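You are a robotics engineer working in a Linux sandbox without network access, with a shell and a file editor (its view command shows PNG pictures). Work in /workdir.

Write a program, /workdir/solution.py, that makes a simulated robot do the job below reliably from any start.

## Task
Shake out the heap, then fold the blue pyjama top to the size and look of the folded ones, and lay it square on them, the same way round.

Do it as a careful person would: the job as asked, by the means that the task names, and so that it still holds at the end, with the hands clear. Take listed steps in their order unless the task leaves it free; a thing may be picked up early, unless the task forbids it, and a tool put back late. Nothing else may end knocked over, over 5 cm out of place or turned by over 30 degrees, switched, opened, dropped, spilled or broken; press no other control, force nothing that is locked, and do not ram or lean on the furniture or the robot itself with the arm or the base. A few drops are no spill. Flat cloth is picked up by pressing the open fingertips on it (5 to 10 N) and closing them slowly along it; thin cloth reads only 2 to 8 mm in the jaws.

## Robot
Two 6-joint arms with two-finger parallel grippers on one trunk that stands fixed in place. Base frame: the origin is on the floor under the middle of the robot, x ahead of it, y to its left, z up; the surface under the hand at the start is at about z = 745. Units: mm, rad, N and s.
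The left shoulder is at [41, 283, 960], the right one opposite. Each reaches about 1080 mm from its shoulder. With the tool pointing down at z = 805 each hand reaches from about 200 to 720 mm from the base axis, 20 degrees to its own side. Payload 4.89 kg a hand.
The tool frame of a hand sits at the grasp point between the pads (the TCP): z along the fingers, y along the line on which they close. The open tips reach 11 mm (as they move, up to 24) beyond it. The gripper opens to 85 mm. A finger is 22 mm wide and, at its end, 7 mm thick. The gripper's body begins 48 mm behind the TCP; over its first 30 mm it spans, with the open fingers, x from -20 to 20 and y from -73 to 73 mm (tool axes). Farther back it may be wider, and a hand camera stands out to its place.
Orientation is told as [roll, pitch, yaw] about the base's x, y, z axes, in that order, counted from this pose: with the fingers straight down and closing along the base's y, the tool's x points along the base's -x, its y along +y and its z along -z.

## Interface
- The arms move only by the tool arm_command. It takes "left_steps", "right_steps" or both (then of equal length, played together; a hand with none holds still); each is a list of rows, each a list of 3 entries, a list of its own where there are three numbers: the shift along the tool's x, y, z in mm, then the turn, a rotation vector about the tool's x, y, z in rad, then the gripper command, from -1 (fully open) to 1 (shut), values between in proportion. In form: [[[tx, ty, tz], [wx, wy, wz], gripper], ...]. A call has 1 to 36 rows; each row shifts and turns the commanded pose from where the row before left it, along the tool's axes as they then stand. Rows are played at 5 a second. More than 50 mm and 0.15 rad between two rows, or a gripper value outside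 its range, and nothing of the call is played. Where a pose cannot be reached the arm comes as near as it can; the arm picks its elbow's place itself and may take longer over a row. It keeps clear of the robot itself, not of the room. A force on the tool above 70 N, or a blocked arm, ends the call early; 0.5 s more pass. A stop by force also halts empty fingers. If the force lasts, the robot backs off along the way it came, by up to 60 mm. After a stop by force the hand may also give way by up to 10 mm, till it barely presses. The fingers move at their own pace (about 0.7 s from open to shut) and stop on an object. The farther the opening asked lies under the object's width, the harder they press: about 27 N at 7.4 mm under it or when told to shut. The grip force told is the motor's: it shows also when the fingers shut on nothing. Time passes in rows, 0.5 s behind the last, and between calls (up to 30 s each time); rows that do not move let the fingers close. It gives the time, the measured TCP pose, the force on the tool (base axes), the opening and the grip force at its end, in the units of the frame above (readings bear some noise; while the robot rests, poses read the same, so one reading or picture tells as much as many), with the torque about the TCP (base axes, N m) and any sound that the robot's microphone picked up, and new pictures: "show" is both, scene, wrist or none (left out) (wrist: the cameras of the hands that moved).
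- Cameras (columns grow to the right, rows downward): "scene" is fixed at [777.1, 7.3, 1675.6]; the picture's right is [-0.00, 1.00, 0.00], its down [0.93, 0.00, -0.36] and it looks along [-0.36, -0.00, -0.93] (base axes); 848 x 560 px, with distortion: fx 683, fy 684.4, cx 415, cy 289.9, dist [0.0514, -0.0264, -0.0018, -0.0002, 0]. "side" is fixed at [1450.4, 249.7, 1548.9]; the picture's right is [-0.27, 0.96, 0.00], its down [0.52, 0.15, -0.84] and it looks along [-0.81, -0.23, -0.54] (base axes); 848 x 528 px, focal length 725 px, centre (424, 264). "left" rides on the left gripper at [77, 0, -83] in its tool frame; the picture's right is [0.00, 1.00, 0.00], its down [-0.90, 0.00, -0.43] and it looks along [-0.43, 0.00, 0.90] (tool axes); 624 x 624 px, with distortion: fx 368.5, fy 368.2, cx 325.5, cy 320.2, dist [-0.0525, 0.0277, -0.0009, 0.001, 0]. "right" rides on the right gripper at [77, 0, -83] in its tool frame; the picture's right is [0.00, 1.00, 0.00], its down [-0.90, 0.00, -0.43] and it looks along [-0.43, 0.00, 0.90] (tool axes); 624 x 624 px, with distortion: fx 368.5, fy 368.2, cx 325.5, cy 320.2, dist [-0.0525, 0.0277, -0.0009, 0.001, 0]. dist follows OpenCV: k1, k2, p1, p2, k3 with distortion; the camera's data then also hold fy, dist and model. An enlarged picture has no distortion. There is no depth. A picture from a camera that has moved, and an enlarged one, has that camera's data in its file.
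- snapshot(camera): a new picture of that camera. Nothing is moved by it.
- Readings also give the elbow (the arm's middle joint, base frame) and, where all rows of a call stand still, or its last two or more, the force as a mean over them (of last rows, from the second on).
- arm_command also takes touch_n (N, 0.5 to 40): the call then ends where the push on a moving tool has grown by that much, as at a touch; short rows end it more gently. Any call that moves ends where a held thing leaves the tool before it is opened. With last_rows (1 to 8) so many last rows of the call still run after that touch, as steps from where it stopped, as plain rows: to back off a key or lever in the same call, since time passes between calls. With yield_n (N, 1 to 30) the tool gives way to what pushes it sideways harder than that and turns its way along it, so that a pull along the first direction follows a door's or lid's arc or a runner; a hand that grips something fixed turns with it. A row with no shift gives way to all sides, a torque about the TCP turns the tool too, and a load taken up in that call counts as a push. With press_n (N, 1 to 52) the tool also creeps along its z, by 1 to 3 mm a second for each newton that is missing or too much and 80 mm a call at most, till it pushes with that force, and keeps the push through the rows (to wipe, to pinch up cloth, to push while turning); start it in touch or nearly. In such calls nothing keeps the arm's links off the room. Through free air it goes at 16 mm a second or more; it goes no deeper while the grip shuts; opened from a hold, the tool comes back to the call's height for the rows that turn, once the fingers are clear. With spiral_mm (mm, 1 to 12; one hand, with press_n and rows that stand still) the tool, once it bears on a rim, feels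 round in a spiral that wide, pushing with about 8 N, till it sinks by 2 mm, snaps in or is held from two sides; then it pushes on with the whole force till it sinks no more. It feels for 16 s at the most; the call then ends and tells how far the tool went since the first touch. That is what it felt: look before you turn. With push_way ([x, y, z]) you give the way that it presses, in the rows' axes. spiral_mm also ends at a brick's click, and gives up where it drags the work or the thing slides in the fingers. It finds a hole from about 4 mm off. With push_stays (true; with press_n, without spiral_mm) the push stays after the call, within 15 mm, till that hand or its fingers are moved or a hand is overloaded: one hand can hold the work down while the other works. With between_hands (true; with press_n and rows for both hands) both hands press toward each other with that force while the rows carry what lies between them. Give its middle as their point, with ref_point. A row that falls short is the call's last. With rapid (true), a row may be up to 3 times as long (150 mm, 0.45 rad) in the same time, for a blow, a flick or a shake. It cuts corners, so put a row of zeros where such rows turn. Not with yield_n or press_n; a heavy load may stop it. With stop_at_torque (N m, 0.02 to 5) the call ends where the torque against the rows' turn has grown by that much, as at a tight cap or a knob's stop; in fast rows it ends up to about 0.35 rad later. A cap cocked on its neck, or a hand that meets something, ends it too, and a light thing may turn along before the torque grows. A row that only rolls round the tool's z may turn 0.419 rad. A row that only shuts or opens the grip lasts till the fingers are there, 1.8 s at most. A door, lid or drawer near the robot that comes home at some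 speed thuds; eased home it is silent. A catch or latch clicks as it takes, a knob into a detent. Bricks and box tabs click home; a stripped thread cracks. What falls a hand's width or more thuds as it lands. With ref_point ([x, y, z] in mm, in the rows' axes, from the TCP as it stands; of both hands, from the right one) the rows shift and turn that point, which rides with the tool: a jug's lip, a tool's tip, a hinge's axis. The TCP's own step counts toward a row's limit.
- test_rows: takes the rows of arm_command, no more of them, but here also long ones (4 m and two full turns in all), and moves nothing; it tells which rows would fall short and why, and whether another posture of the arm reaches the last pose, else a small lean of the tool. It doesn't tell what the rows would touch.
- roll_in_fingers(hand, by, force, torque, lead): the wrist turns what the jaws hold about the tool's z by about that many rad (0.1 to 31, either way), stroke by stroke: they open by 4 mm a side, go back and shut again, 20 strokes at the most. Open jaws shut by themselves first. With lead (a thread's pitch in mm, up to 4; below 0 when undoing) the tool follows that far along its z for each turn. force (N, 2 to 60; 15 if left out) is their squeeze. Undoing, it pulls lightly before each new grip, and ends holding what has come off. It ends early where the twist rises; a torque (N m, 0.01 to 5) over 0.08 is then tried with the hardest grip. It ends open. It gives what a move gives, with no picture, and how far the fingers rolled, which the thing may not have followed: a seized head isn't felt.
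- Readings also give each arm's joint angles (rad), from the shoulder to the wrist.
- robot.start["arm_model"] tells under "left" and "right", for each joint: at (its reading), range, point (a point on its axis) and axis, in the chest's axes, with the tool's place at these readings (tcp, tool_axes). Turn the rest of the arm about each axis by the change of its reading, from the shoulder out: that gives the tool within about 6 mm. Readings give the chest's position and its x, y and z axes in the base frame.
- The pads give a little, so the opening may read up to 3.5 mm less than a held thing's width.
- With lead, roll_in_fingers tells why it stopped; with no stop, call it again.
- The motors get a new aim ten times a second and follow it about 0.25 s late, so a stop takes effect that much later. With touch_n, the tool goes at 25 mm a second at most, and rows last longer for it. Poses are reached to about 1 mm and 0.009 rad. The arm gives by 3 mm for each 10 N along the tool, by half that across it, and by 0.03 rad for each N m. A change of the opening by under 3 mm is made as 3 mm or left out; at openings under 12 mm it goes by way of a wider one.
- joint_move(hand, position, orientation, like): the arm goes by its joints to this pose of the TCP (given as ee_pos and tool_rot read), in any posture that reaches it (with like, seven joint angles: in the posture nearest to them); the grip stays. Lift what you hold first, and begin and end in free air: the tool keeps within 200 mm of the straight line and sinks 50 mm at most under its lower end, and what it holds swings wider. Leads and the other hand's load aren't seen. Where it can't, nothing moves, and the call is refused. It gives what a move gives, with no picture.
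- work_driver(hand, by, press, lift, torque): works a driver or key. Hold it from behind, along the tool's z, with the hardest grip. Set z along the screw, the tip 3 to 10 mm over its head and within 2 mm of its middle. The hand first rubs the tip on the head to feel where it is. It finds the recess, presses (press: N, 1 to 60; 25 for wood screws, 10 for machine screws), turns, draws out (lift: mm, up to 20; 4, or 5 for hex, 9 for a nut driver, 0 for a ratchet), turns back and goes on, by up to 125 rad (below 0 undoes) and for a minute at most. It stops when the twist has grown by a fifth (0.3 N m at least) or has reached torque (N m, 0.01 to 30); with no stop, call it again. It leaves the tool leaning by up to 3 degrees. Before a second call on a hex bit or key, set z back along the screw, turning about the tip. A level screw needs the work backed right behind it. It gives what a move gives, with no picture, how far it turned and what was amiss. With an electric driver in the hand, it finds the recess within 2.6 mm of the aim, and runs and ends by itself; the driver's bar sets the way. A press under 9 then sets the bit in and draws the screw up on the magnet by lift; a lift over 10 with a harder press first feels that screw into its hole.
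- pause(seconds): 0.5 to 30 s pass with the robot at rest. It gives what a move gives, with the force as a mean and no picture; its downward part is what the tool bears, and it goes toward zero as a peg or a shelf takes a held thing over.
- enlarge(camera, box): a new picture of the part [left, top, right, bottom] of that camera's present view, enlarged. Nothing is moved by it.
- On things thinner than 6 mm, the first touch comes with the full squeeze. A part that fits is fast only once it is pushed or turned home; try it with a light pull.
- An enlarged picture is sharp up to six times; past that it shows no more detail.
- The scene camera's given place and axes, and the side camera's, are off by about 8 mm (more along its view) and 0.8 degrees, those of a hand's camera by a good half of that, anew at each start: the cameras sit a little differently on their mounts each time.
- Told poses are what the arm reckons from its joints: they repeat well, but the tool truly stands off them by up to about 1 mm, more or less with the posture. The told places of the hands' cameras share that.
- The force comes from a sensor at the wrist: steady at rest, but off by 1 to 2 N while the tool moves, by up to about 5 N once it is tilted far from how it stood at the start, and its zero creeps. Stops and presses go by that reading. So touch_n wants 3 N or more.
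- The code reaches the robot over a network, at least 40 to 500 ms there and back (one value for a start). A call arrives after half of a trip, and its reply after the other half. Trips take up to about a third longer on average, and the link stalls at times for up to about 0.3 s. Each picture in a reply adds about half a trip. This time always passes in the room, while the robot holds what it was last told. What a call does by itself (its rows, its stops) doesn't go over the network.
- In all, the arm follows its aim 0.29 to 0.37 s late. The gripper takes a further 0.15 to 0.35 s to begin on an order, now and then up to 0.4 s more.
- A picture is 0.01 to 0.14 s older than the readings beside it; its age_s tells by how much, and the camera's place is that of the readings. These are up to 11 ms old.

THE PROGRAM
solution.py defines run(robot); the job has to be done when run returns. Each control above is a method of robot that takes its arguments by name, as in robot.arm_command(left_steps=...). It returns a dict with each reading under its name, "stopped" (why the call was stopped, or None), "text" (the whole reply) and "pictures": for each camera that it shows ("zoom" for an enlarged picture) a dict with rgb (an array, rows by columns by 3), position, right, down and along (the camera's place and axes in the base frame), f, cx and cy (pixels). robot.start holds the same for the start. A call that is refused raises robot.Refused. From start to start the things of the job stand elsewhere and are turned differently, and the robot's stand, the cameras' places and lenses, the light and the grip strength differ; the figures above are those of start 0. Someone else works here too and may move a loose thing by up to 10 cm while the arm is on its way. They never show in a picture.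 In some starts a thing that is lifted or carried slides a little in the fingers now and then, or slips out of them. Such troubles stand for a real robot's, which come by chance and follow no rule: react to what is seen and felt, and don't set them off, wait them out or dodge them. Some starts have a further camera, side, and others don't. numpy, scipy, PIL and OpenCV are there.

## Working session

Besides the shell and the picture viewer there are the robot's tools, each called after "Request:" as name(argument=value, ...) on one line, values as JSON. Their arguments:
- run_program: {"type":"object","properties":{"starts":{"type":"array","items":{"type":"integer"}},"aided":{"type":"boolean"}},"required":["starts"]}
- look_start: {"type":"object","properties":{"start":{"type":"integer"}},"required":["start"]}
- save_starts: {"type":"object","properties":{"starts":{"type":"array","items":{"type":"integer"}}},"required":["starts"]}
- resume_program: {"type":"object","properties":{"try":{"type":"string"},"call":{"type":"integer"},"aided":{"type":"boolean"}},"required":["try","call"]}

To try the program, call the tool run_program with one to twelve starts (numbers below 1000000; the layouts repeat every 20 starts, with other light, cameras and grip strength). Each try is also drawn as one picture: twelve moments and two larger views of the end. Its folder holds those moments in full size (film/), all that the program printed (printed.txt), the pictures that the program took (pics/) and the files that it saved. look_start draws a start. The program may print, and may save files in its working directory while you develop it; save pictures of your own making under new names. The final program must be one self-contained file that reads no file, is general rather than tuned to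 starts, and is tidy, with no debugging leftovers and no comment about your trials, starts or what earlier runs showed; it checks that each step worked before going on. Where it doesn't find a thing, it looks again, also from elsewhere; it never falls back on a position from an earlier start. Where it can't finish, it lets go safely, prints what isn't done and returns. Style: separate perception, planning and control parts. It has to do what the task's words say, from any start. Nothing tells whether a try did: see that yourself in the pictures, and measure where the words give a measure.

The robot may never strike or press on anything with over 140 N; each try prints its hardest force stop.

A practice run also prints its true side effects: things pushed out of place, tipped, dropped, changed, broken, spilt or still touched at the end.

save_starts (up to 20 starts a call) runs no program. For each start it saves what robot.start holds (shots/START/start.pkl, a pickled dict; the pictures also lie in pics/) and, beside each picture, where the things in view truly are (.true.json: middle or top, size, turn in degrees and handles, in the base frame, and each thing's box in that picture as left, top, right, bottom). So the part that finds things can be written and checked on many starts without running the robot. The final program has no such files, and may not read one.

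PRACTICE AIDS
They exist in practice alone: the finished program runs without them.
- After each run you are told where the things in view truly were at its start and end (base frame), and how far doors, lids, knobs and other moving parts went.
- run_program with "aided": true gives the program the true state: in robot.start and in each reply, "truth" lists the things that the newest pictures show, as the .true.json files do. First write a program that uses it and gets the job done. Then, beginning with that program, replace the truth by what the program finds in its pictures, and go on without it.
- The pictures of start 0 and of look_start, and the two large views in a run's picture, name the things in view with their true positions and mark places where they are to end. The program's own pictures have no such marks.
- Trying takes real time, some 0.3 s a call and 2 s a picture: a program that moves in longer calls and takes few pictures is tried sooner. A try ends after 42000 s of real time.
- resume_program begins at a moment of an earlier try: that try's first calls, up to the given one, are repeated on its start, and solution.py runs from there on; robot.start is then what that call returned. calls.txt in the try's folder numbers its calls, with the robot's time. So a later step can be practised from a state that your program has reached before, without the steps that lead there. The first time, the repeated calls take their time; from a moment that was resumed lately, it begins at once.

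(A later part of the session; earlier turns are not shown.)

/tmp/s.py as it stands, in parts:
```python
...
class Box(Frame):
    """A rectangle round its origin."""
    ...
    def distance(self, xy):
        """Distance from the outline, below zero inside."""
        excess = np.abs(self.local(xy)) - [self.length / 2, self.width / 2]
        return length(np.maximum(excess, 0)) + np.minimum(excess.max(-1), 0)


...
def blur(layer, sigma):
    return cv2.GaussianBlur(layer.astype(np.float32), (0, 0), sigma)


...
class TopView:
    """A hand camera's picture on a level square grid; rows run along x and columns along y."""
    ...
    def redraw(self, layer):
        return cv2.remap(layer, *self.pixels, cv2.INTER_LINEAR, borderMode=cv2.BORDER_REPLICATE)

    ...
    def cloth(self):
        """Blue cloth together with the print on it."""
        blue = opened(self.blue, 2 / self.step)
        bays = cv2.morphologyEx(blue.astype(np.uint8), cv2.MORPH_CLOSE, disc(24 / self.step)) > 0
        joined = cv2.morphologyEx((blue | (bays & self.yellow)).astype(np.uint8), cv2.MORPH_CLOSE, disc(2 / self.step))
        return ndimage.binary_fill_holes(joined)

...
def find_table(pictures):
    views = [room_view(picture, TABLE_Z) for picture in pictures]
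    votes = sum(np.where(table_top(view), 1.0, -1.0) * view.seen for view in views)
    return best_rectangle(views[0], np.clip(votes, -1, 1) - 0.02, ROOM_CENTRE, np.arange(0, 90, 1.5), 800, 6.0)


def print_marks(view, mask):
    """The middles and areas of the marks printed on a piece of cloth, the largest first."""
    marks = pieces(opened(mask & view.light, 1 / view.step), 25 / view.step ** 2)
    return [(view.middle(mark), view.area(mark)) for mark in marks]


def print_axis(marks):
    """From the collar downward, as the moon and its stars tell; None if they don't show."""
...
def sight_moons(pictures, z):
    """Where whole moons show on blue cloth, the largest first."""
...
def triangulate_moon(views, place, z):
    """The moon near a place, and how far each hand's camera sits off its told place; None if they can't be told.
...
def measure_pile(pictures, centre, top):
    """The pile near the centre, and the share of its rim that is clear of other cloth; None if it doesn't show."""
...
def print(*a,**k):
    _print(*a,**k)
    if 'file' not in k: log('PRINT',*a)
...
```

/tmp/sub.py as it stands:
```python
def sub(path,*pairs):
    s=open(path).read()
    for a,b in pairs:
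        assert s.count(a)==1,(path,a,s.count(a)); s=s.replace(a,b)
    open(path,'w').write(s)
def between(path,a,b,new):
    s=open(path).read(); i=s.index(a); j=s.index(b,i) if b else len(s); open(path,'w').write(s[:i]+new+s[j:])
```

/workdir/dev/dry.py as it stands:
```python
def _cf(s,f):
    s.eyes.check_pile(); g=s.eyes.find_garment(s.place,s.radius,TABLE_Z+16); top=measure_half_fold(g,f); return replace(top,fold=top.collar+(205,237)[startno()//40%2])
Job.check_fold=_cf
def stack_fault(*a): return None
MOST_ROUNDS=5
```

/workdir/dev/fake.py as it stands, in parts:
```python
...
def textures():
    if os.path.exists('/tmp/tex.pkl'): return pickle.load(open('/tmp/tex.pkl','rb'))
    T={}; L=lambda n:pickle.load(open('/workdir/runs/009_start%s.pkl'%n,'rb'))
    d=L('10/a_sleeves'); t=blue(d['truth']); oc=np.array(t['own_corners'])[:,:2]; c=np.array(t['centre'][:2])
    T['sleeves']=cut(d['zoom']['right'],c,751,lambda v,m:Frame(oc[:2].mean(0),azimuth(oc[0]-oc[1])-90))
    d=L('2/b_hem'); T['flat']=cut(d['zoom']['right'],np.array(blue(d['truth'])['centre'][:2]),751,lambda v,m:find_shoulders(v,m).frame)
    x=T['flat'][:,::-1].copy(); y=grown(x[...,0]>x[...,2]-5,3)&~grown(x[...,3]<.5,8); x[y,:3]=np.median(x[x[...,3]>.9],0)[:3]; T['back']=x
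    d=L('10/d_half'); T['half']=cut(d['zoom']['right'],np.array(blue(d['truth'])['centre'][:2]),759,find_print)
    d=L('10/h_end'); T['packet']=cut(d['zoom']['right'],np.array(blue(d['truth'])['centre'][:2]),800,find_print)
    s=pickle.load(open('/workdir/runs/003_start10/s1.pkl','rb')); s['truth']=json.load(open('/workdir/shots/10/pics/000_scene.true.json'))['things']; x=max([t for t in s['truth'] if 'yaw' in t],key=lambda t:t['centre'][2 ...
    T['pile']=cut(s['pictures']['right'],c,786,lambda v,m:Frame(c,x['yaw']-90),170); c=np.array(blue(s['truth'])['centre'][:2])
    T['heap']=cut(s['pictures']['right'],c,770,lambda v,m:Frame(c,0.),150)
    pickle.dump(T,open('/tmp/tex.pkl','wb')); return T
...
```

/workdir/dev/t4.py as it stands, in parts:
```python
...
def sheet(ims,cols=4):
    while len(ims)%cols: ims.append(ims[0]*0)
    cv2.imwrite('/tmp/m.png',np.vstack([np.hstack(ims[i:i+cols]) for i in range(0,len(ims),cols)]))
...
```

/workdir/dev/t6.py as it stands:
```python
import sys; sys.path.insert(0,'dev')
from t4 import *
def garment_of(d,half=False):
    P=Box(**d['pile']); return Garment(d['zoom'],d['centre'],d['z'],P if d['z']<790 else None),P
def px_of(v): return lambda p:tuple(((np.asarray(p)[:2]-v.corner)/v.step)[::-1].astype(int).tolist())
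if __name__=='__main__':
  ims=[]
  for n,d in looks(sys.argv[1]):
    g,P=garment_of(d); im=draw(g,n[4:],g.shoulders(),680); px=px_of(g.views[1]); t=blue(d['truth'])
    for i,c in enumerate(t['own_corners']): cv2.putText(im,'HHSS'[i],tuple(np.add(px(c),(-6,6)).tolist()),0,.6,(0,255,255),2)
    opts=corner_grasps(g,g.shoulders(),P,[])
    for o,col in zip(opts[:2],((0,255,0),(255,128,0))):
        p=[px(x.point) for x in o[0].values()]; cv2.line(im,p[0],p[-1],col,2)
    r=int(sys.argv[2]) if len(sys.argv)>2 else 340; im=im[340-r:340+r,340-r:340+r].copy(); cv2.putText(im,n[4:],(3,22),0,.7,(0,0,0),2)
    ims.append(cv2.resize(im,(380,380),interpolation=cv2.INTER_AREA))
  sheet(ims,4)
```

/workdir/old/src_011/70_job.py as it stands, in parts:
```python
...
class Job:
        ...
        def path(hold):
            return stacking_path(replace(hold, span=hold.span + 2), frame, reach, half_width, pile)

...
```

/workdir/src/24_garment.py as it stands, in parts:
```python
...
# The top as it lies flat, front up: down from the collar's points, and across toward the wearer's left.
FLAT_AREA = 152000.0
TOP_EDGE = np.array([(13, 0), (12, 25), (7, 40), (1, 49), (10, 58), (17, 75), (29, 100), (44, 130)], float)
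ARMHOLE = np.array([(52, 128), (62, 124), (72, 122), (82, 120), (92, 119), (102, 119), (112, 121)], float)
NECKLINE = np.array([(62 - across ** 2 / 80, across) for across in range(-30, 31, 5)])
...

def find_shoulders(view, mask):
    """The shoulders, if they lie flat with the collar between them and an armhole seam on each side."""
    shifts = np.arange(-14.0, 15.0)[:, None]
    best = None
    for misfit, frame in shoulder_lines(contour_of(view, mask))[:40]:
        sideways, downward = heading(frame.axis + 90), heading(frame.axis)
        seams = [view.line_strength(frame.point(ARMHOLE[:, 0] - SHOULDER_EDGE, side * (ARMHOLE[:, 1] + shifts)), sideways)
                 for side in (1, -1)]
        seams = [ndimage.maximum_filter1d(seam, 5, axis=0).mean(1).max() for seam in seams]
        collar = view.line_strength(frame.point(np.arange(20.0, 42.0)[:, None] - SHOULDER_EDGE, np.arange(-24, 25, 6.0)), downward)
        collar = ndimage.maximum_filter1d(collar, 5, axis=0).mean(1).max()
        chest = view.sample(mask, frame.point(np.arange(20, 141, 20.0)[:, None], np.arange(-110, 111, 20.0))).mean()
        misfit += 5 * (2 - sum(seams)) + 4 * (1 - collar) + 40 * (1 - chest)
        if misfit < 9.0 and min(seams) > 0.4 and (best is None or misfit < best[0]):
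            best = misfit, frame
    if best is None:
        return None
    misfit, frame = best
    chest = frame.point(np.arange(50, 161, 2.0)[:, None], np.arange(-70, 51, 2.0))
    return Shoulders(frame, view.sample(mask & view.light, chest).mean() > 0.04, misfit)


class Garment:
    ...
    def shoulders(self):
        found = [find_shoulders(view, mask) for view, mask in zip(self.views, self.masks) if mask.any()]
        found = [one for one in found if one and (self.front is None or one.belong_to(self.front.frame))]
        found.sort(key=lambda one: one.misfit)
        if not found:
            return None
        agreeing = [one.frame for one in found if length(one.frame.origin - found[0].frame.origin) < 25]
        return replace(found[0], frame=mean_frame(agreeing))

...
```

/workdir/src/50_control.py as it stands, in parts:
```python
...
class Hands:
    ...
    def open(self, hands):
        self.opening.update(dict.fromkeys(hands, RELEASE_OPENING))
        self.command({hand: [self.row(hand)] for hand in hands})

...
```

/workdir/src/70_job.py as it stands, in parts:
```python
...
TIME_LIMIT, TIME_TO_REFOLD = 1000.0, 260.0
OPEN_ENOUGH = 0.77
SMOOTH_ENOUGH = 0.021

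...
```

```bash
cd /workdir; cat > /tmp/p.py <<'E'
import sys; sys.path.insert(0,'dev')
from sub import *
sub('src/24_garment.py',
 ("def find_shoulders(view, mask):","def find_shoulders(view, mask, worst_misfit):"),
 ("if misfit < 9.0 and min(seams)","if misfit < worst_misfit and min(seams)"),
 ("        found = [find_shoulders(view, mask) for view, mask in zip(self.views, self.masks) if mask.any()]\n",
  "        worst_misfit = 11.5 if self.openness > OPEN_ENOUGH else 9.0     # stray folds can pass for seams\n"
  "        found = [find_shoulders(view, mask, worst_misfit) for view, mask in zip(self.views, self.masks) if mask.any()]\n"),
 ("FLAT_AREA = 152000.0\n","FLAT_AREA = 152000.0\nOPEN_ENOUGH = 0.77          # the share of that area that a top covers once it is shaken out\n"))
sub('src/70_job.py',("OPEN_ENOUGH = 0.77\n",""))
sub('dev/fake.py',("find_shoulders(v,m).frame","find_shoulders(v,m,9).frame"))
E
python3 /tmp/p.py; bash dev/mk.sh dev/dry.py; python3 dev/fake.py /workdir/solution.py 0 25 | cut -c1-300; bash dev/mk.sh dev/none.py; tail -5 solution.py; cp -r src old/src_023
```

```text
    sleeves [769. 116.] -5 bar 85;    flat [ 716. -211.] 15 bar 105;    half [ 661. -339.] 45 bar 135;    packet [428. -69.] 42 bar 42;The top lies folded on the pile.
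== end 0 146.2 60 cpu 11.4
    sleeves [755. 325.] -45 bar 45;    back [726. 334.] -45 bar 45;    half [859. 181.] 135 bar 45;    packet [ 517. -150.] 47 bar 47;The top lies folded on the pile.
== end 25 150.8 59 cpu 11.0
_run=run
def run(robot):
    try: _run(Spy(robot))
    except StopIteration: log('stopped by plan')
```

Request:
run_program(starts=[260,261,262,263,264,265,266,267,268,269,270,271], aided=false)

```text
start 260: the program ran to its end; ended at 184 s after 112 calls; force stops 0; side effects: none; picture: runs/023_start260/film.png
truly, at the start (base frame, mm): blue pyjama top middle [728.0, -218.0, 777.0], its own corners (two of the hem, then the upper outer ends) [[799.0, -268.0, 747.0], [731.0, -227.0, 746.0], [764.0, -114.0, 746.0], [716.0, -311.0, 746.0]], the middle of its top edge [684.0, -135.0, 747.0], 20% lying open; folded pyjama top middle [519.0, 32.0, 776.0], turned 129.0 degrees; folded pyjama top middle [511.0, 32.0, 755.0], turned 126.0 degrees
truly, at the end (base frame, mm): blue pyjama top middle [528.0, 30.0, 798.0], its own corners (two of the hem, then the upper outer ends) [[475.0, -51.0, 788.0], [436.0, 15.0, 796.0], [520.0, -21.0, 800.0], [506.0, 30.0, 791.0]], the middle of its top edge [439.0, -33.0, 791.0], 29% lying open; folded pyjama top middle [519.0, 32.0, 776.0], turned 129.0 degrees; folded pyjama top middle [511.0, 32.0, 755.0], turned 126.0 degrees
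The top lies folded on the pile.

start 261: the program ran to its end; ended at 1112 s after 1005 calls; force stops 0; side effects: none; picture: runs/023_start261/film.png
truly, at the start (base frame, mm): blue pyjama top middle [743.0, -206.0, 777.0], its own corners (two of the hem, then the upper outer ends) [[672.0, -156.0, 747.0], [740.0, -198.0, 746.0], [707.0, -310.0, 746.0], [755.0, -114.0, 746.0]], the middle of its top edge [786.0, -289.0, 747.0], 21% lying open; folded pyjama top middle [581.0, -45.0, 776.0], turned 123.0 degrees; folded pyjama top middle [573.0, -43.0, 755.0], turned 120.0 degrees
truly, at the end (base frame, mm): blue pyjama top middle [743.0, -206.0, 777.0], its own corners (two of the hem, then the upper outer ends) [[672.0, -156.0, 747.0], [740.0, -198.0, 746.0], [707.0, -310.0, 746.0], [755.0, -114.0, 746.0]], the middle of its top edge [786.0, -289.0, 747.0], 21% lying open; folded pyjama top middle [581.0, -45.0, 776.0], turned 123.0 degrees; folded pyjama top middle [573.0, -43.0, 755.0], turned 120.0 degrees
Looking again, as the folded tops are nowhere to be seen
Looking again, as the folded tops are nowhere to be seen
Looking again, as the folded tops are nowhere to be seen
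Looking again, as the folded tops are nowhere to be seen
Looking again, as the folded tops are nowhere to be seen
Looking again, as the folded tops are nowhere to be seen
Looking again, as the folded tops are nowhere to be seen
Looking again, as the folded tops are nowhere to be seen
Looking again, as the folded tops are nowhere to be seen
Looking again, as the folded tops are nowhere to be seen
Looking again, as the folded tops are nowhere to be seen
Looking again, as the folded tops are nowhere to be seen
Looking again, as the folded tops are nowhere to be seen
Not done: the heap isn't shaken out, and the top is neither folded nor laid on the pile.

start 262: the program ran to its end; ended at 331 s after 180 calls; force stops 0; side effects: none; picture: runs/023_start262/film.png
truly, at the start (base frame, mm): blue pyjama top middle [743.0, -206.0, 777.0], its own corners (two of the hem, then the upper outer ends) [[672.0, -156.0, 747.0], [740.0, -198.0, 746.0], [707.0, -310.0, 746.0], [755.0, -114.0, 746.0]], the middle of its top edge [786.0, -289.0, 747.0], 21% lying open; folded pyjama top middle [544.0, 21.0, 776.0], turned 143.0 degrees; folded pyjama top middle [536.0, 20.0, 755.0], turned 140.0 degrees
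truly, at the end (base frame, mm): blue pyjama top middle [553.0, 35.0, 802.0], its own corners (two of the hem, then the upper outer ends) [[502.0, 9.0, 789.0], [470.0, -18.0, 789.0], [562.0, -10.0, 804.0], [529.0, 24.0, 788.0]], the middle of its top edge [483.0, -73.0, 790.0], 27% lying open; folded pyjama top middle [544.0, 21.0, 776.0], turned 143.0 degrees; folded pyjama top middle [536.0, 20.0, 755.0], turned 140.0 degrees
Looking again, as the cloth slipped from the fingers
The top lies folded on the pile.

start 263: the program ran to its end; ended at 300 s after 174 calls; force stops 0; side effects: none; picture: runs/023_start263/film.png
truly, at the start (base frame, mm): blue pyjama top middle [727.0, -224.0, 777.0], its own corners (two of the hem, then the upper outer ends) [[690.0, -248.0, 746.0], [711.0, -199.0, 747.0], [799.0, -135.0, 746.0], [739.0, -289.0, 746.0]], the middle of its top edge [754.0, -201.0, 789.0], 20% lying open; folded pyjama top middle [594.0, -14.0, 776.0], turned 147.0 degrees; folded pyjama top middle [586.0, -16.0, 755.0], turned 144.0 degrees
truly, at the end (base frame, mm): blue pyjama top middle [598.0, -7.0, 800.0], its own corners (two of the hem, then the upper outer ends) [[581.0, -93.0, 788.0], [534.0, -70.0, 788.0], [619.0, -46.0, 798.0], [573.0, 2.0, 793.0]], the middle of its top edge [532.0, -104.0, 805.0], 28% lying open; folded pyjama top middle [594.0, -14.0, 776.0], turned 147.0 degrees; folded pyjama top middle [586.0, -16.0, 755.0], turned 144.0 degrees
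The top lies folded on the pile.

start 264: the program ran to its end; ended at 165 s after 108 calls; force stops 0; side effects: none; picture: runs/023_start264/film.png
truly, at the start (base frame, mm): blue pyjama top middle [707.0, -242.0, 777.0], its own corners (two of the hem, then the upper outer ends) [[636.0, -192.0, 747.0], [704.0, -233.0, 746.0], [672.0, -345.0, 746.0], [719.0, -149.0, 746.0]], the middle of its top edge [751.0, -325.0, 747.0], 21% lying open; folded pyjama top middle [544.0, -78.0, 776.0], turned 132.0 degrees; folded pyjama top middle [535.0, -78.0, 755.0], turned 129.0 degrees
truly, at the end (base frame, mm): blue pyjama top middle [552.0, -74.0, 799.0], its own corners (two of the hem, then the upper outer ends) [[498.0, -123.0, 791.0], [447.0, -108.0, 788.0], [555.0, -119.0, 797.0], [522.0, -68.0, 788.0]], the middle of its top edge [457.0, -151.0, 796.0], 29% lying open; folded pyjama top middle [544.0, -78.0, 776.0], turned 132.0 degrees; folded pyjama top middle [535.0, -78.0, 755.0], turned 129.0 degrees
The top lies folded on the pile.

start 265: the program ran to its end; ended at 261 s after 154 calls; force stops 0; side effects: none; picture: runs/023_start265/film.png
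truly, at the start (base frame, mm): blue pyjama top middle [779.0, -236.0, 777.0], its own corners (two of the hem, then the upper outer ends) [[816.0, -212.0, 746.0], [795.0, -261.0, 747.0], [707.0, -324.0, 746.0], [767.0, -171.0, 746.0]], the middle of its top edge [752.0, -259.0, 789.0], 19% lying open; folded pyjama top middle [597.0, -40.0, 776.0], turned 135.0 degrees; folded pyjama top middle [589.0, -40.0, 755.0], turned 132.0 degrees
truly, at the end (base frame, mm): blue pyjama top middle [600.0, -34.0, 799.0], its own corners (two of the hem, then the upper outer ends) [[545.0, -106.0, 788.0], [509.0, -61.0, 790.0], [611.0, -63.0, 796.0], [575.0, -39.0, 787.0]], the middle of its top edge [516.0, -126.0, 792.0], 28% lying open; folded pyjama top middle [597.0, -40.0, 776.0], turned 135.0 degrees; folded pyjama top middle [589.0, -40.0, 755.0], turned 132.0 degrees
The top lies folded on the pile.

start 266: the program ran to its end; ended at 176 s after 110 calls; force stops 0; side effects: none; picture: runs/023_start266/film.png
truly, at the start (base frame, mm): blue pyjama top middle [743.0, -206.0, 777.0], its own corners (two of the hem, then the upper outer ends) [[672.0, -156.0, 747.0], [740.0, -198.0, 746.0], [707.0, -310.0, 746.0], [755.0, -114.0, 746.0]], the middle of its top edge [786.0, -289.0, 747.0], 21% lying open; folded pyjama top middle [559.0, 8.0, 776.0], turned 125.0 degrees; folded pyjama top middle [550.0, 9.0, 755.0], turned 122.0 degrees
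truly, at the end (base frame, mm): blue pyjama top middle [576.0, 17.0, 799.0], its own corners (two of the hem, then the upper outer ends) [[540.0, -10.0, 794.0], [495.0, -16.0, 789.0], [585.0, -26.0, 799.0], [536.0, 27.0, 787.0]], the middle of its top edge [461.0, -56.0, 788.0], 31% lying open; folded pyjama top middle [559.0, 8.0, 776.0], turned 125.0 degrees; folded pyjama top middle [550.0, 9.0, 755.0], turned 122.0 degrees
The top lies folded on the pile.

start 267: the program ran to its end; ended at 174 s after 110 calls; force stops 0; side effects: none; picture: runs/023_start267/film.png
truly, at the start (base frame, mm): blue pyjama top middle [728.0, -218.0, 777.0], its own corners (two of the hem, then the upper outer ends) [[799.0, -268.0, 747.0], [731.0, -226.0, 746.0], [764.0, -114.0, 746.0], [716.0, -311.0, 746.0]], the middle of its top edge [684.0, -135.0, 747.0], 20% lying open; folded pyjama top middle [566.0, 38.0, 776.0], turned 147.0 degrees; folded pyjama top middle [558.0, 36.0, 755.0], turned 145.0 degrees
truly, at the end (base frame, mm): blue pyjama top middle [574.0, 38.0, 799.0], its own corners (two of the hem, then the upper outer ends) [[530.0, -44.0, 789.0], [489.0, -15.0, 797.0], [594.0, 24.0, 802.0], [564.0, 35.0, 795.0]], the middle of its top edge [511.0, -40.0, 793.0], 28% lying open; folded pyjama top middle [566.0, 38.0, 776.0], turned 147.0 degrees; folded pyjama top middle [558.0, 36.0, 755.0], turned 145.0 degrees
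The top lies folded on the pile.

start 268: the program ran to its end; ended at 177 s after 107 calls; force stops 0; side effects: none; picture: runs/023_start268/film.png
truly, at the start (base frame, mm): blue pyjama top middle [728.0, -289.0, 777.0], its own corners (two of the hem, then the upper outer ends) [[799.0, -339.0, 747.0], [731.0, -297.0, 746.0], [764.0, -185.0, 746.0], [716.0, -381.0, 746.0]], the middle of its top edge [684.0, -206.0, 747.0], 20% lying open; folded pyjama top middle [565.0, -16.0, 776.0], turned 142.0 degrees; folded pyjama top middle [557.0, -18.0, 755.0], turned 139.0 degrees
truly, at the end (base frame, mm): blue pyjama top middle [573.0, -13.0, 800.0], its own corners (two of the hem, then the upper outer ends) [[528.0, -91.0, 788.0], [496.0, -56.0, 802.0], [569.0, -29.0, 804.0], [539.0, -6.0, 788.0]], the middle of its top edge [499.0, -88.0, 794.0], 28% lying open; folded pyjama top middle [565.0, -16.0, 776.0], turned 142.0 degrees; folded pyjama top middle [557.0, -18.0, 755.0], turned 139.0 degrees
The top lies folded on the pile.

start 269: the program ran to its end; ended at 299 s after 156 calls; force stops 0; side effects: none; picture: runs/023_start269/film.png
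truly, at the start (base frame, mm): blue pyjama top middle [727.0, -224.0, 777.0], its own corners (two of the hem, then the upper outer ends) [[690.0, -248.0, 746.0], [711.0, -199.0, 747.0], [799.0, -135.0, 746.0], [739.0, -289.0, 746.0]], the middle of its top edge [754.0, -201.0, 789.0], 20% lying open; folded pyjama top middle [505.0, 20.0, 776.0], turned 134.0 degrees; folded pyjama top middle [497.0, 20.0, 755.0], turned 131.0 degrees
truly, at the end (base frame, mm): blue pyjama top middle [512.0, 31.0, 800.0], its own corners (two of the hem, then the upper outer ends) [[452.0, 7.0, 788.0], [383.0, 3.0, 805.0], [518.0, -4.0, 803.0], [497.0, 30.0, 787.0]], the middle of its top edge [433.0, -53.0, 792.0], 27% lying open; folded pyjama top middle [505.0, 20.0, 776.0], turned 134.0 degrees; folded pyjama top middle [497.0, 20.0, 755.0], turned 131.0 degrees
The top lies folded on the pile.

start 270: the program ran to its end; ended at 194 s after 108 calls; force stops 0; side effects: none; picture: runs/023_start270/film.png
truly, at the start (base frame, mm): blue pyjama top middle [672.0, -277.0, 777.0], its own corners (two of the hem, then the upper outer ends) [[601.0, -227.0, 747.0], [669.0, -268.0, 746.0], [636.0, -380.0, 746.0], [684.0, -184.0, 746.0]], the middle of its top edge [716.0, -360.0, 747.0], 21% lying open; folded pyjama top middle [438.0, -58.0, 776.0], turned 134.0 degrees; folded pyjama top middle [430.0, -59.0, 755.0], turned 131.0 degrees
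truly, at the end (base frame, mm): blue pyjama top middle [453.0, -52.0, 800.0], its own corners (two of the hem, then the upper outer ends) [[402.0, -88.0, 788.0], [372.0, -101.0, 788.0], [461.0, -97.0, 799.0], [424.0, -49.0, 787.0]], the middle of its top edge [351.0, -132.0, 788.0], 29% lying open; folded pyjama top middle [438.0, -58.0, 776.0], turned 134.0 degrees; folded pyjama top middle [430.0, -59.0, 755.0], turned 131.0 degrees
The top lies folded on the pile.

start 271: the program ran to its end; ended at 324 s after 152 calls; force stops 0; side effects: none; picture: runs/023_start271/film.png
truly, at the start (base frame, mm): blue pyjama top middle [708.0, -236.0, 777.0], its own corners (two of the hem, then the upper outer ends) [[745.0, -212.0, 746.0], [724.0, -261.0, 747.0], [637.0, -324.0, 746.0], [696.0, -171.0, 746.0]], the middle of its top edge [681.0, -259.0, 789.0], 19% lying open; folded pyjama top middle [559.0, -13.0, 776.0], turned 153.0 degrees; folded pyjama top middle [551.0, -16.0, 755.0], turned 150.0 degrees
truly, at the end (base frame, mm): blue pyjama top middle [566.0, -1.0, 800.0], its own corners (two of the hem, then the upper outer ends) [[537.0, -52.0, 791.0], [487.0, -73.0, 788.0], [584.0, -36.0, 799.0], [541.0, 0.0, 791.0]], the middle of its top edge [503.0, -114.0, 798.0], 29% lying open; folded pyjama top middle [559.0, -13.0, 776.0], turned 153.0 degrees; folded pyjama top middle [551.0, -16.0, 755.0], turned 150.0 degrees
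The top lies folded on the pile.
```

```bash
cd /workdir; cat dev/t16.py; cat dev/t7.py; python3 dev/t16.py 023 260 262 263 264 265 266 && cp /tmp/m.png /tmp/m1.png;  python3 dev/t16.py 023 267 268 269 270 271 && cp /tmp/m.png /tmp/m2.png; grep -h "survey\|PRINT" runs/023_start*/log.txt | grep -v nowhere | cut -c1-220
```

```text
"half fold over stack, by variant"
import sys; sys.path.insert(0,'dev')
from t7 import *
cols=[]
for k in sys.argv[2:]:
    run=f'{sys.argv[1]}_start{k}'; col=[]
    for kind in('half','stack'):
        L=list(looks(f'{run}/*{kind}.pkl'))
        if not L: col.append(np.zeros((240 if kind=='half' else 320,320,3),'u1')); continue
        n,d=L[-1]; g,P=garment_of(d); v=g.views[1]
        if kind=='half': im,px=turned(v,g.front.frame if g.front else Frame(g.centre-[100,0],0.),-50,250,200,.8)
        else:
            T=pile_for(n); im,px=turned(v,T,-145,145,145,320/290); im=cv2.resize(im,(320,320)); cv2.polylines(im,[np.array([px(c) for c in T.corners()])],True,(0,0,255),1)
        cv2.putText(im,k,(3,16),0,.6,(0,0,255),2); col.append(im)
    cols.append(np.vstack(col))
sheet(cols,6)
"half / stack sheets, drawn in the garment's or the pile's frame"
import sys; sys.path.insert(0,'dev')
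from t6 import *
def turned(v,f,a0,a1,w,s):
    g=f.point(np.arange(a0,a1,1/s)[:,None],np.arange(-w,w,1/s)); c,r,_=project(v.picture,at_height(g,v.z))
    return np.ascontiguousarray(cv2.remap(np.asarray(v.picture['rgb']),c.astype('f4'),r.astype('f4'),cv2.INTER_CUBIC)[:,:,::-1]),(lambda p:tuple(((f.local(np.asarray(p,float))-[a0,-w])*s)[::-1].round().astype(int).tolist()))
if __name__=='__main__':
  ims=[]; both=len(sys.argv)>3
  for n,d in looks(sys.argv[1]):
    g,P=garment_of(d); t=blue(d['truth']); fr=g.front and (g.front.frame,g.front.outline); stack='stack' in n; T=pile_for(n)
    for v in g.views[0 if both else 1:]:
        if stack: f=T; im,px=turned(v,f,-160,160,160,1.5); cv2.polylines(im,[np.array([px(c) for c in T.corners()])],True,(0,0,255),1)
        else:
            f=fr[0] if fr else Frame(g.centre-[130,0],0.); im,px=turned(v,f,-90,390,240,1.); cv2.line(im,px(f.point(0,-115)),px(f.point(0,115)),(255,0,255),1); cv2.line(im,px(f.point(223,-150)),px(f.point(223,150)),(255,0,255),1)
        for i,c in enumerate(t['own_corners']+[t['neck']]): cv2.putText(im,'HHSSN'[i],tuple(np.add(px(c),(-5,5)).tolist()),0,.45,(0,255,255),1)
        if stack:
            cv2.polylines(im,[np.array([px(c) for c in t['corners']])],True,(0,200,0),1)
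        cv2.putText(im,n[9:],(3,20),0,.6,(0,0,0),2); ims.append(im)
    print(n,'corners',f.local(np.array(t['corners'])).round().astype(int).tolist(),'neck',f.local(np.array(t['neck'])).round(),'top',t['top_z'],'c',f.local(np.array(t['centre'])).round(),t['lies_open'],*([('print',T.local(fr[0].origin).round(),round(fr[0].axis-T.axis,1),'out',P.distance(fr[1]).max().round(),'pile',T.local(P.origin).round(),round(P.axis-T.axis,1))] if stack and fr else []))
  sheet(ims,int(sys.argv[2]))
01_survey table ([977, -98], np.float64(45.0), 798, 1104, 745) pile ([523, 32], np.float64(38.9), 215, 180, 781) heap [732, -211] offsets [[0.6, 2.4], [-8.8, -3.4]]
PRINT The top lies folded on the pile.
PRINT Not done: the heap isn't shaken out, and the top is neither folded nor laid on the pile.
01_survey table ([970, -105], np.float64(45.0), 780, 1104, 745) pile ([546, 25], np.float64(53.1), 216, 182, 780) heap [743, -214] offsets [[1.4, -4.2], [3.3, 6.2]]
PRINT Looking again, as the cloth slipped from the fingers
PRINT The top lies folded on the pile.
01_survey table ([977, -98], np.float64(45.0), 798, 1104, 745) pile ([595, -10], np.float64(56.5), 213, 181, 779) heap [733, -226] offsets [[4.4, -2.0], [-4.3, -0.5]]
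PRINT The top lies folded on the pile.
01_survey table ([936, -134], np.float64(45.0), 774, 1110, 745) pile ([549, -76], np.float64(42.3), 212, 180, 781) heap [709, -240] offsets [[-2.4, -6.8], [-4.9, 8.0]]
PRINT The top lies folded on the pile.
01_survey table ([996, -122], np.float64(45.0), 792, 1044, 745) pile ([598, -39], np.float64(45.5), 214, 176, 779) heap [778, -241] offsets [[-2.3, 2.8], [0.9, -7.4]]
PRINT The top lies folded on the pile.
01_survey table ([977, -103], np.float64(45.0), 780, 1098, 745) pile ([564, 11], np.float64(34.6), 214, 180, 780) heap [746, -208] offsets [[-2.2, -1.8], [3.5, 2.8]]
PRINT The top lies folded on the pile.
01_survey table ([972, -98], np.float64(45.0), 804, 1110, 745) pile ([569, 40], np.float64(57.3), 216, 182, 783) heap [729, -214] offsets [[1.5, 3.4], [-7.7, 2.5]]
PRINT The top lies folded on the pile.
01_survey table ([962, -147], np.float64(45.0), 792, 1056, 745) pile ([567, -14], np.float64(52.4), 214, 178, 780) heap [734, -283] offsets [[-5.3, -3.5], [-6.2, -3.1]]
PRINT The top lies folded on the pile.
01_survey table ([975, -100], np.float64(45.0), 792, 1104, 745) pile ([507, 23], np.float64(44.2), 218, 180, 780) heap [724, -218] offsets [[-6.7, 5.6], [1.4, -1.0]]
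PRINT The top lies folded on the pile.
01_survey table ([905, -175], np.float64(45.0), 780, 1098, 745) pile ([442, -54], np.float64(43.1), 214, 180, 781) heap [669, -280] offsets [[-1.4, -0.0], [6.5, 3.0]]
PRINT The top lies folded on the pile.
01_survey table ([943, -141], np.float64(45.0), 786, 1092, 745) pile ([561, -9], np.float64(63.1), 214, 178, 779) heap [709, -245] offsets [[-0.7, -0.8], [5.3, -2.6]]
PRINT The top lies folded on the pile.
```

View /workdir/runs/023_start261/film.png

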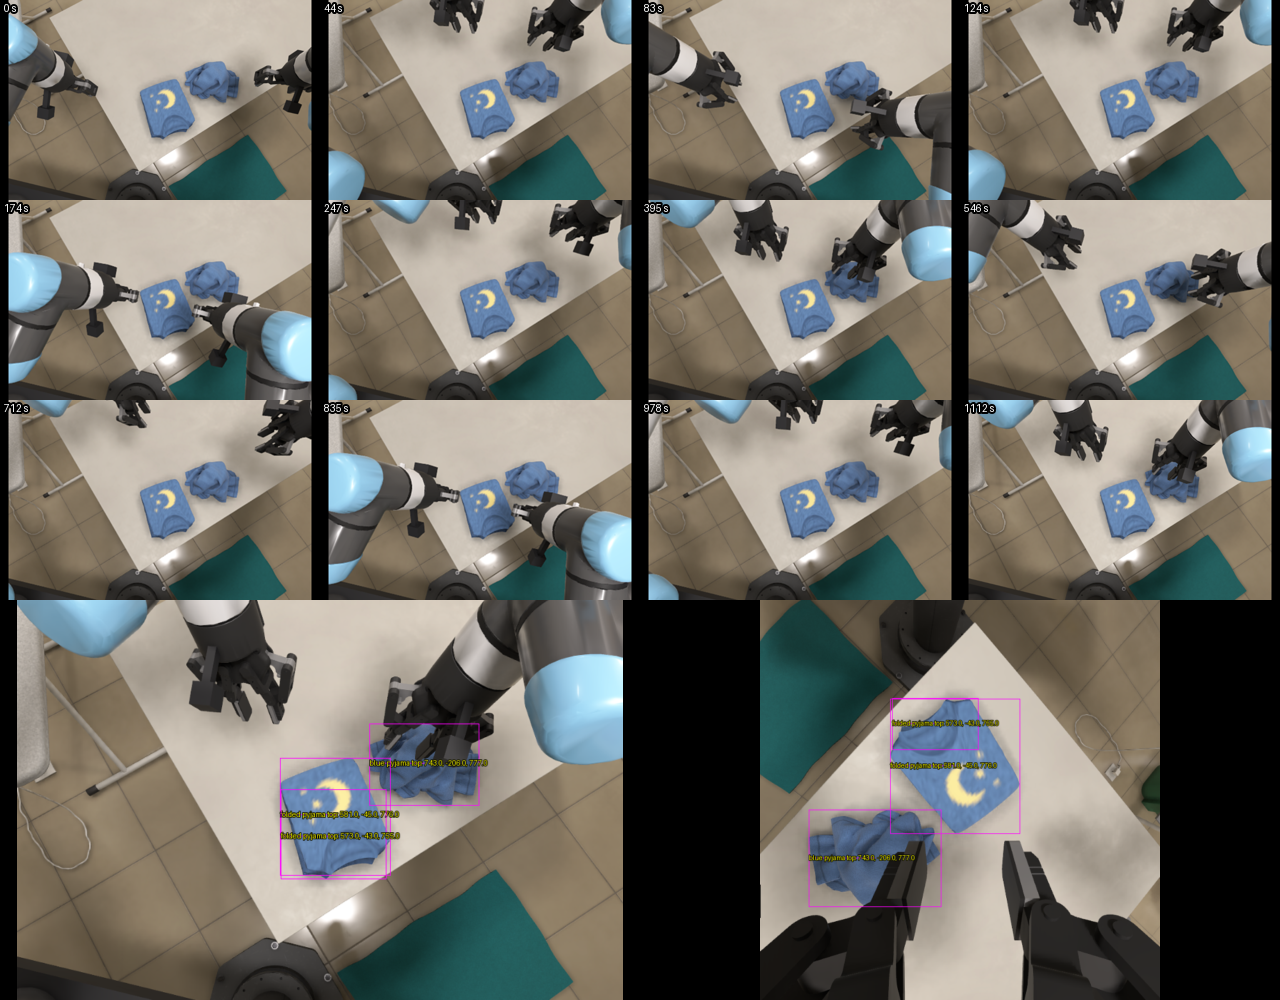

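```bash
cd /workdir; cat > dev/pics.py <<'E'
import json,glob,cv2,numpy as np
def pics(run):
    out=[]
    for f in sorted(glob.glob(f'/workdir/runs/{run}/pics/*.json')):
        if '.true' in f or '/000_' in f: continue
        d=json.load(open(f)); d={k:(np.array(v,float) if isinstance(v,list) else v) for k,v in d.items()}
        d['file']=f[:-5]+'.png'; d['name']=f.split('/')[-1][:-5]; out.append(d)
    return sorted(out,key=lambda d:int(d['name'].split('_')[0]))
def load(d):
    d['rgb']=cv2.imread(d['file'])[:,:,::-1].copy(); return d
E
cat > /tmp/d.py <<'E'
import sys; sys.path.insert(0,'dev')
from t4 import *
from pics import *
P=pics('023_start261'); print(len(P),[p['name'] for p in P[:24]]); P=[load(p) for p in P[:22]]
pictures=P[:4]; print(find_table(pictures)); moons=sight_moons(pictures,785); print(moons)
views=[P[4:6],P[6:8],P[8:10]]; moon=moons[0]
for pr in views:
    for p in pr:
        v=TopView(p,moon,150,785); m=print_marks(v,v.cloth()); print([(np.round(a),b) for a,b in m][:5], print_axis(m))
fix=triangulate_moon(views,moon,785); print(fix)
if fix:
    place,off=fix; print(measure_pile(list(map(shifted,views[-1],off)),place[:2],float(place[2])))
sheet([cv2.resize(p['rgb'][:,:,::-1],(400,400)) for p in P[4:10]],3)
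E
python3 /tmp/d.py
```

```text
670 ['002_left', '003_right', '005_left', '006_right', '009_left', '010_right', '012_left', '013_right', '016_left', '017_right', '019_left', '020_right', '023_left', '024_right', '026_left', '027_right', '030_left', '031_right', '033_left', '034_right', '037_left', '038_right', '040_left', '041_right']
Box(origin=array([ 972.43712088, -102.53048327]), axis=np.float64(45.0), length=786.0, width=1104.0, top=745.0)
[array([620.03320683, -48.39658444])]
[(array([ 733., -139.]), 208.0), (array([ 691., -164.]), 65.0)] None
[(array([619., -47.]), 3218.0), (array([589., -10.]), 332.0), (array([554.,  -8.]), 159.0), (array([609.,  25.]), 146.0)] 36.24648631863968
[(array([ 733., -131.]), 77.0)] None
[(array([620., -38.]), 3211.0), (array([591.,   0.]), 341.0), (array([555.,   1.]), 166.0), (array([610.,  35.]), 151.0)] 36.225364130950695
[(array([ 732., -136.]), 55.0)] None
[(array([621., -47.]), 3170.0), (array([592.,  -9.]), 341.0), (array([556.,  -8.]), 163.0), (array([611.,  26.]), 146.0)] 36.408338964028715
None
```

View /tmp/m1.png

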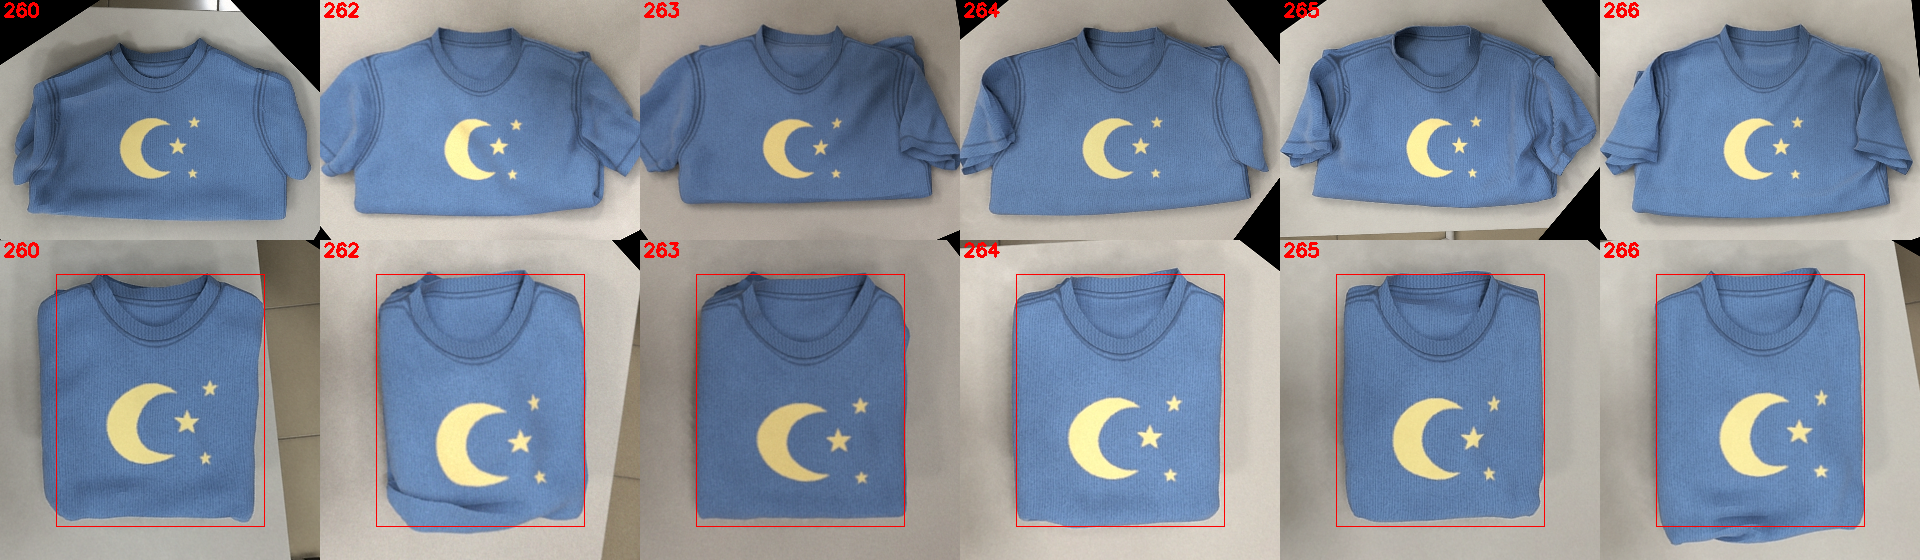

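View /tmp/m2.png

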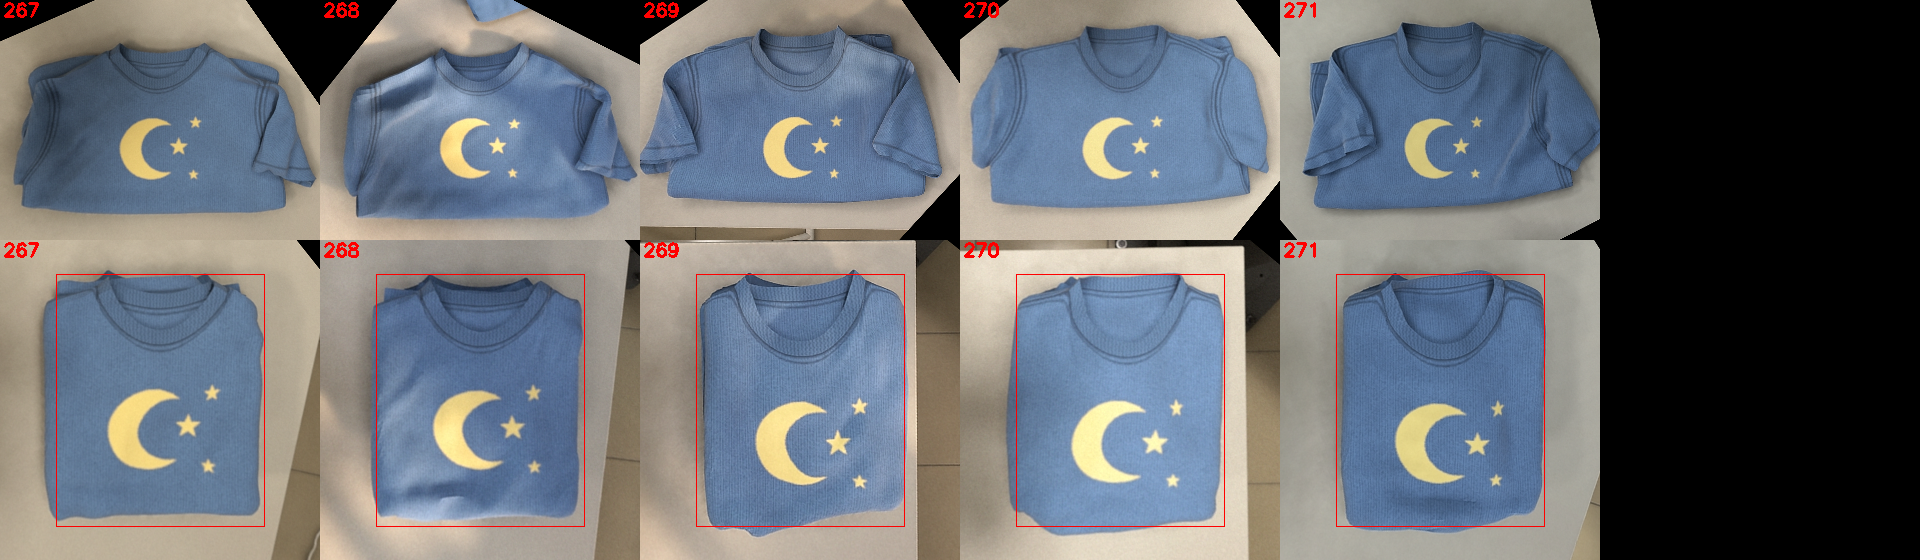

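```bash
cd /workdir; cat > /tmp/d.py <<'E'
import sys; sys.path.insert(0,'dev')
from t4 import *
from pics import *
P=pics('023_start261'); P=[load(p) for p in P[:10]]
ims=[]
for p in P[8:10]:
    v=TopView(p,np.array([620,-48.]),260,785); rgb=v.redraw(p['rgb'].astype('f4'))
    r,g,b=v.redraw(blur(p['rgb'].astype('f4'),.8)).transpose(2,0,1)
    pile=Box(np.array([581,-45.]),33.,200,160).distance(v.grid)<0
    m=pile&(b>r)
    print('pile rgb',np.median(rgb[m],0),'tint',np.percentile(v.tint[m],[5,50,95]),'ratio',np.percentile(((b-g)/(b-r))[m],[5,50,95]),'table',np.median(rgb[(Box(np.array([750,100.]),0.,100,100).distance(v.grid)<0)],0))
    ims+=[rgb[:,:,::-1].astype('u1'),cv2.cvtColor((v.blue*160+v.yellow*90).astype('u1'),cv2.COLOR_GRAY2BGR),cv2.cvtColor((v.cloth()*255).astype('u1'),cv2.COLOR_GRAY2BGR)]
sheet([cv2.resize(i,(400,400)) for i in ims],3)
E
python3 /tmp/d.py
```

```text
pile rgb [201.99756 254.03125 254.52246] tint [0.00046368 0.03576817 0.08583884] ratio [-0.01906087  0.00573461  0.44964511] table [254.61914 254.60645 254.60938]
pile rgb [ 92.84375 121.83496 158.75977] tint [0.1057702  0.16397595 0.16969265] ratio [0.55708908 0.56893545 0.59181728] table [188.34375 178.55566 166.25   ]/tmp/d.py:11: RuntimeWarning: divide by zero encountered in divide
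  print('pile rgb',np.median(rgb[m],0),'tint',np.percentile(v.tint[m],[5,50,95]),'ratio',np.percentile(((b-g)/(b-r))[m],[5,50,95]),'table',np.median(rgb[(Box(np.array([750,100.]),0.,100,100).distance(v.grid)<0)],0))
```

```bash
cd /workdir; cat > /tmp/d.py <<'E'
import sys; sys.path.insert(0,'dev')
from t4 import *
from pics import *
P=pics('023_start261'); P=[load(p) for p in P[:12]]
ims=[cv2.imread('runs/023_start261/pics/000_left.png')]+[p['rgb'][:,:,::-1] for p in P[0:10:2]]+[cv2.imread('runs/023_start261/pics/000_right.png')]+[p['rgb'][:,:,::-1] for p in P[1:10:2]]
sheet([cv2.resize(i,(310,310),interpolation=cv2.INTER_AREA) for i in ims],6)
E
python3 /tmp/d.py
```

```text
(no output)
```

View /tmp/m.png

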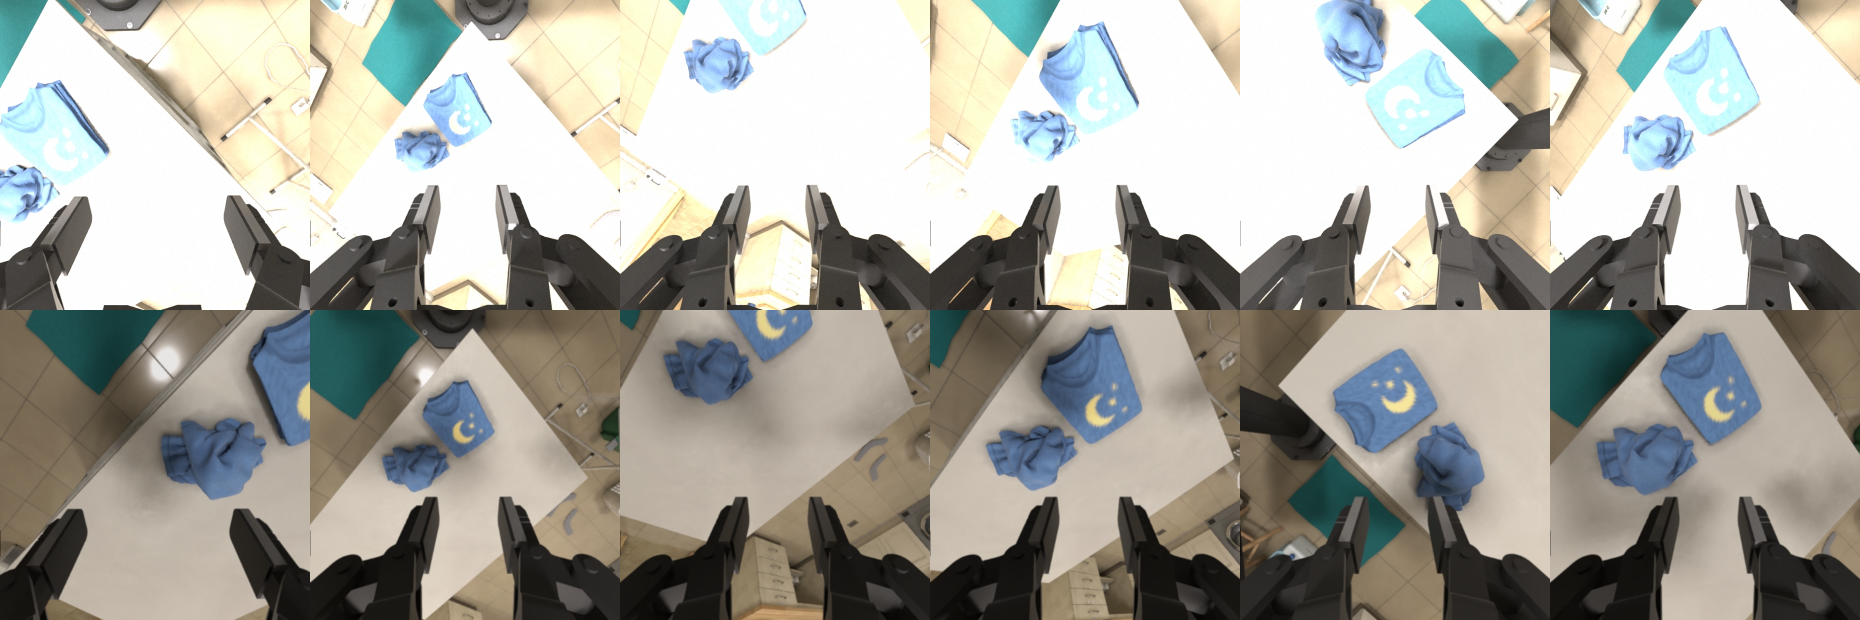

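```bash
cd /workdir; cat > dev/expo.py <<'E'
import glob,cv2,numpy as np,re,sys
seen={}
for d in sorted(glob.glob('runs/*_start*')+glob.glob('shots/*')):
    k=int(re.findall(r'\d+',d)[-1])
    if k in seen or not glob.glob(d+'/pics/000_left.png'): continue
    r={}
    for c in('left','right','scene'):
        im=cv2.imread(f'{d}/pics/000_{c}.png')
        if c!='scene': im=im[:400]
        r[c]=(np.percentile(im.max(-1),75),(im.max(-1)>=250).mean())
    seen[k]=(d,r)
print(len(seen))
A=[(r[c][0],r[c][1],k,c,d) for k,(d,r) in seen.items() for c in('left','right')]
A.sort(reverse=True)
print(np.percentile([a[0] for a in A],[0,1,5,25,50,75,95,99,100]))
for a in A[:int(sys.argv[1])]+A[-6:]: print('%.0f %.2f %d %s %s'%a,'scene',seen[a[2]][1]['scene'][0])
E
python3 dev/expo.py 12; cat runs/023_start261/pics/000_left.json; cat runs/023_start261/pics/002_left.json
```

```text
96
[102.   143.82 159.55 177.   189.   209.   234.45 253.18 255.  ]
255 0.78 261 left runs/023_start261 scene 199.0
255 0.36 111 left runs/011_start111 scene 240.0
253 0.28 103 left runs/011_start103 scene 222.0
248 0.24 234 right runs/016_start234 scene 228.0
248 0.17 4 left runs/003_start4 scene 245.0
247 0.24 222 right runs/016_start222 scene 206.0
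246 0.23 120 left runs/012_start120 scene 196.0
246 0.22 6 left runs/003_start6 scene 166.0
241 0.19 6 right runs/003_start6 scene 166.0
235 0.17 181 right runs/013_start181 scene 202.0
234 0.17 186 right runs/013_start186 scene 215.0
233 0.19 10 right runs/003_start10 scene 253.0
155 0.00 16 right runs/009_start16 scene 177.0
153 0.01 218 right runs/015_start218 scene 178.0
147 0.00 109 right runs/011_start109 scene 206.0
144 0.00 18 right shots/18 scene 190.0
142 0.00 7 left runs/003_start7 scene 194.0
102 0.00 19 left shots/19 scene 211.0
{"position": [443.1, 214.7, 1183.4], "right": [-0.0028, 1.0, -0.0033], "down": [0.9028, 0.0039, 0.43], "along": [0.4301, -0.0017, -0.9028], "f": 368.5, "cx": 325.5, "cy": 320.2, "fy": 368.2, "dist": [-0.0525, 0.0277, -0.0009, 0.001, 0], "model": "radial", "age_s": 0.087}{"position": [481.6, 126.3, 1418.7], "right": [-0.003, 0.984, -0.1782], "down": [0.9185, 0.0732, 0.3889], "along": [0.3957, -0.1626, -0.9039], "f": 368.5, "cx": 325.5, "cy": 320.2, "fy": 368.2, "dist": [-0.0525, 0.0277, -0.0009, 0.001, 0], "model": "radial", "age_s": 0.099}
```

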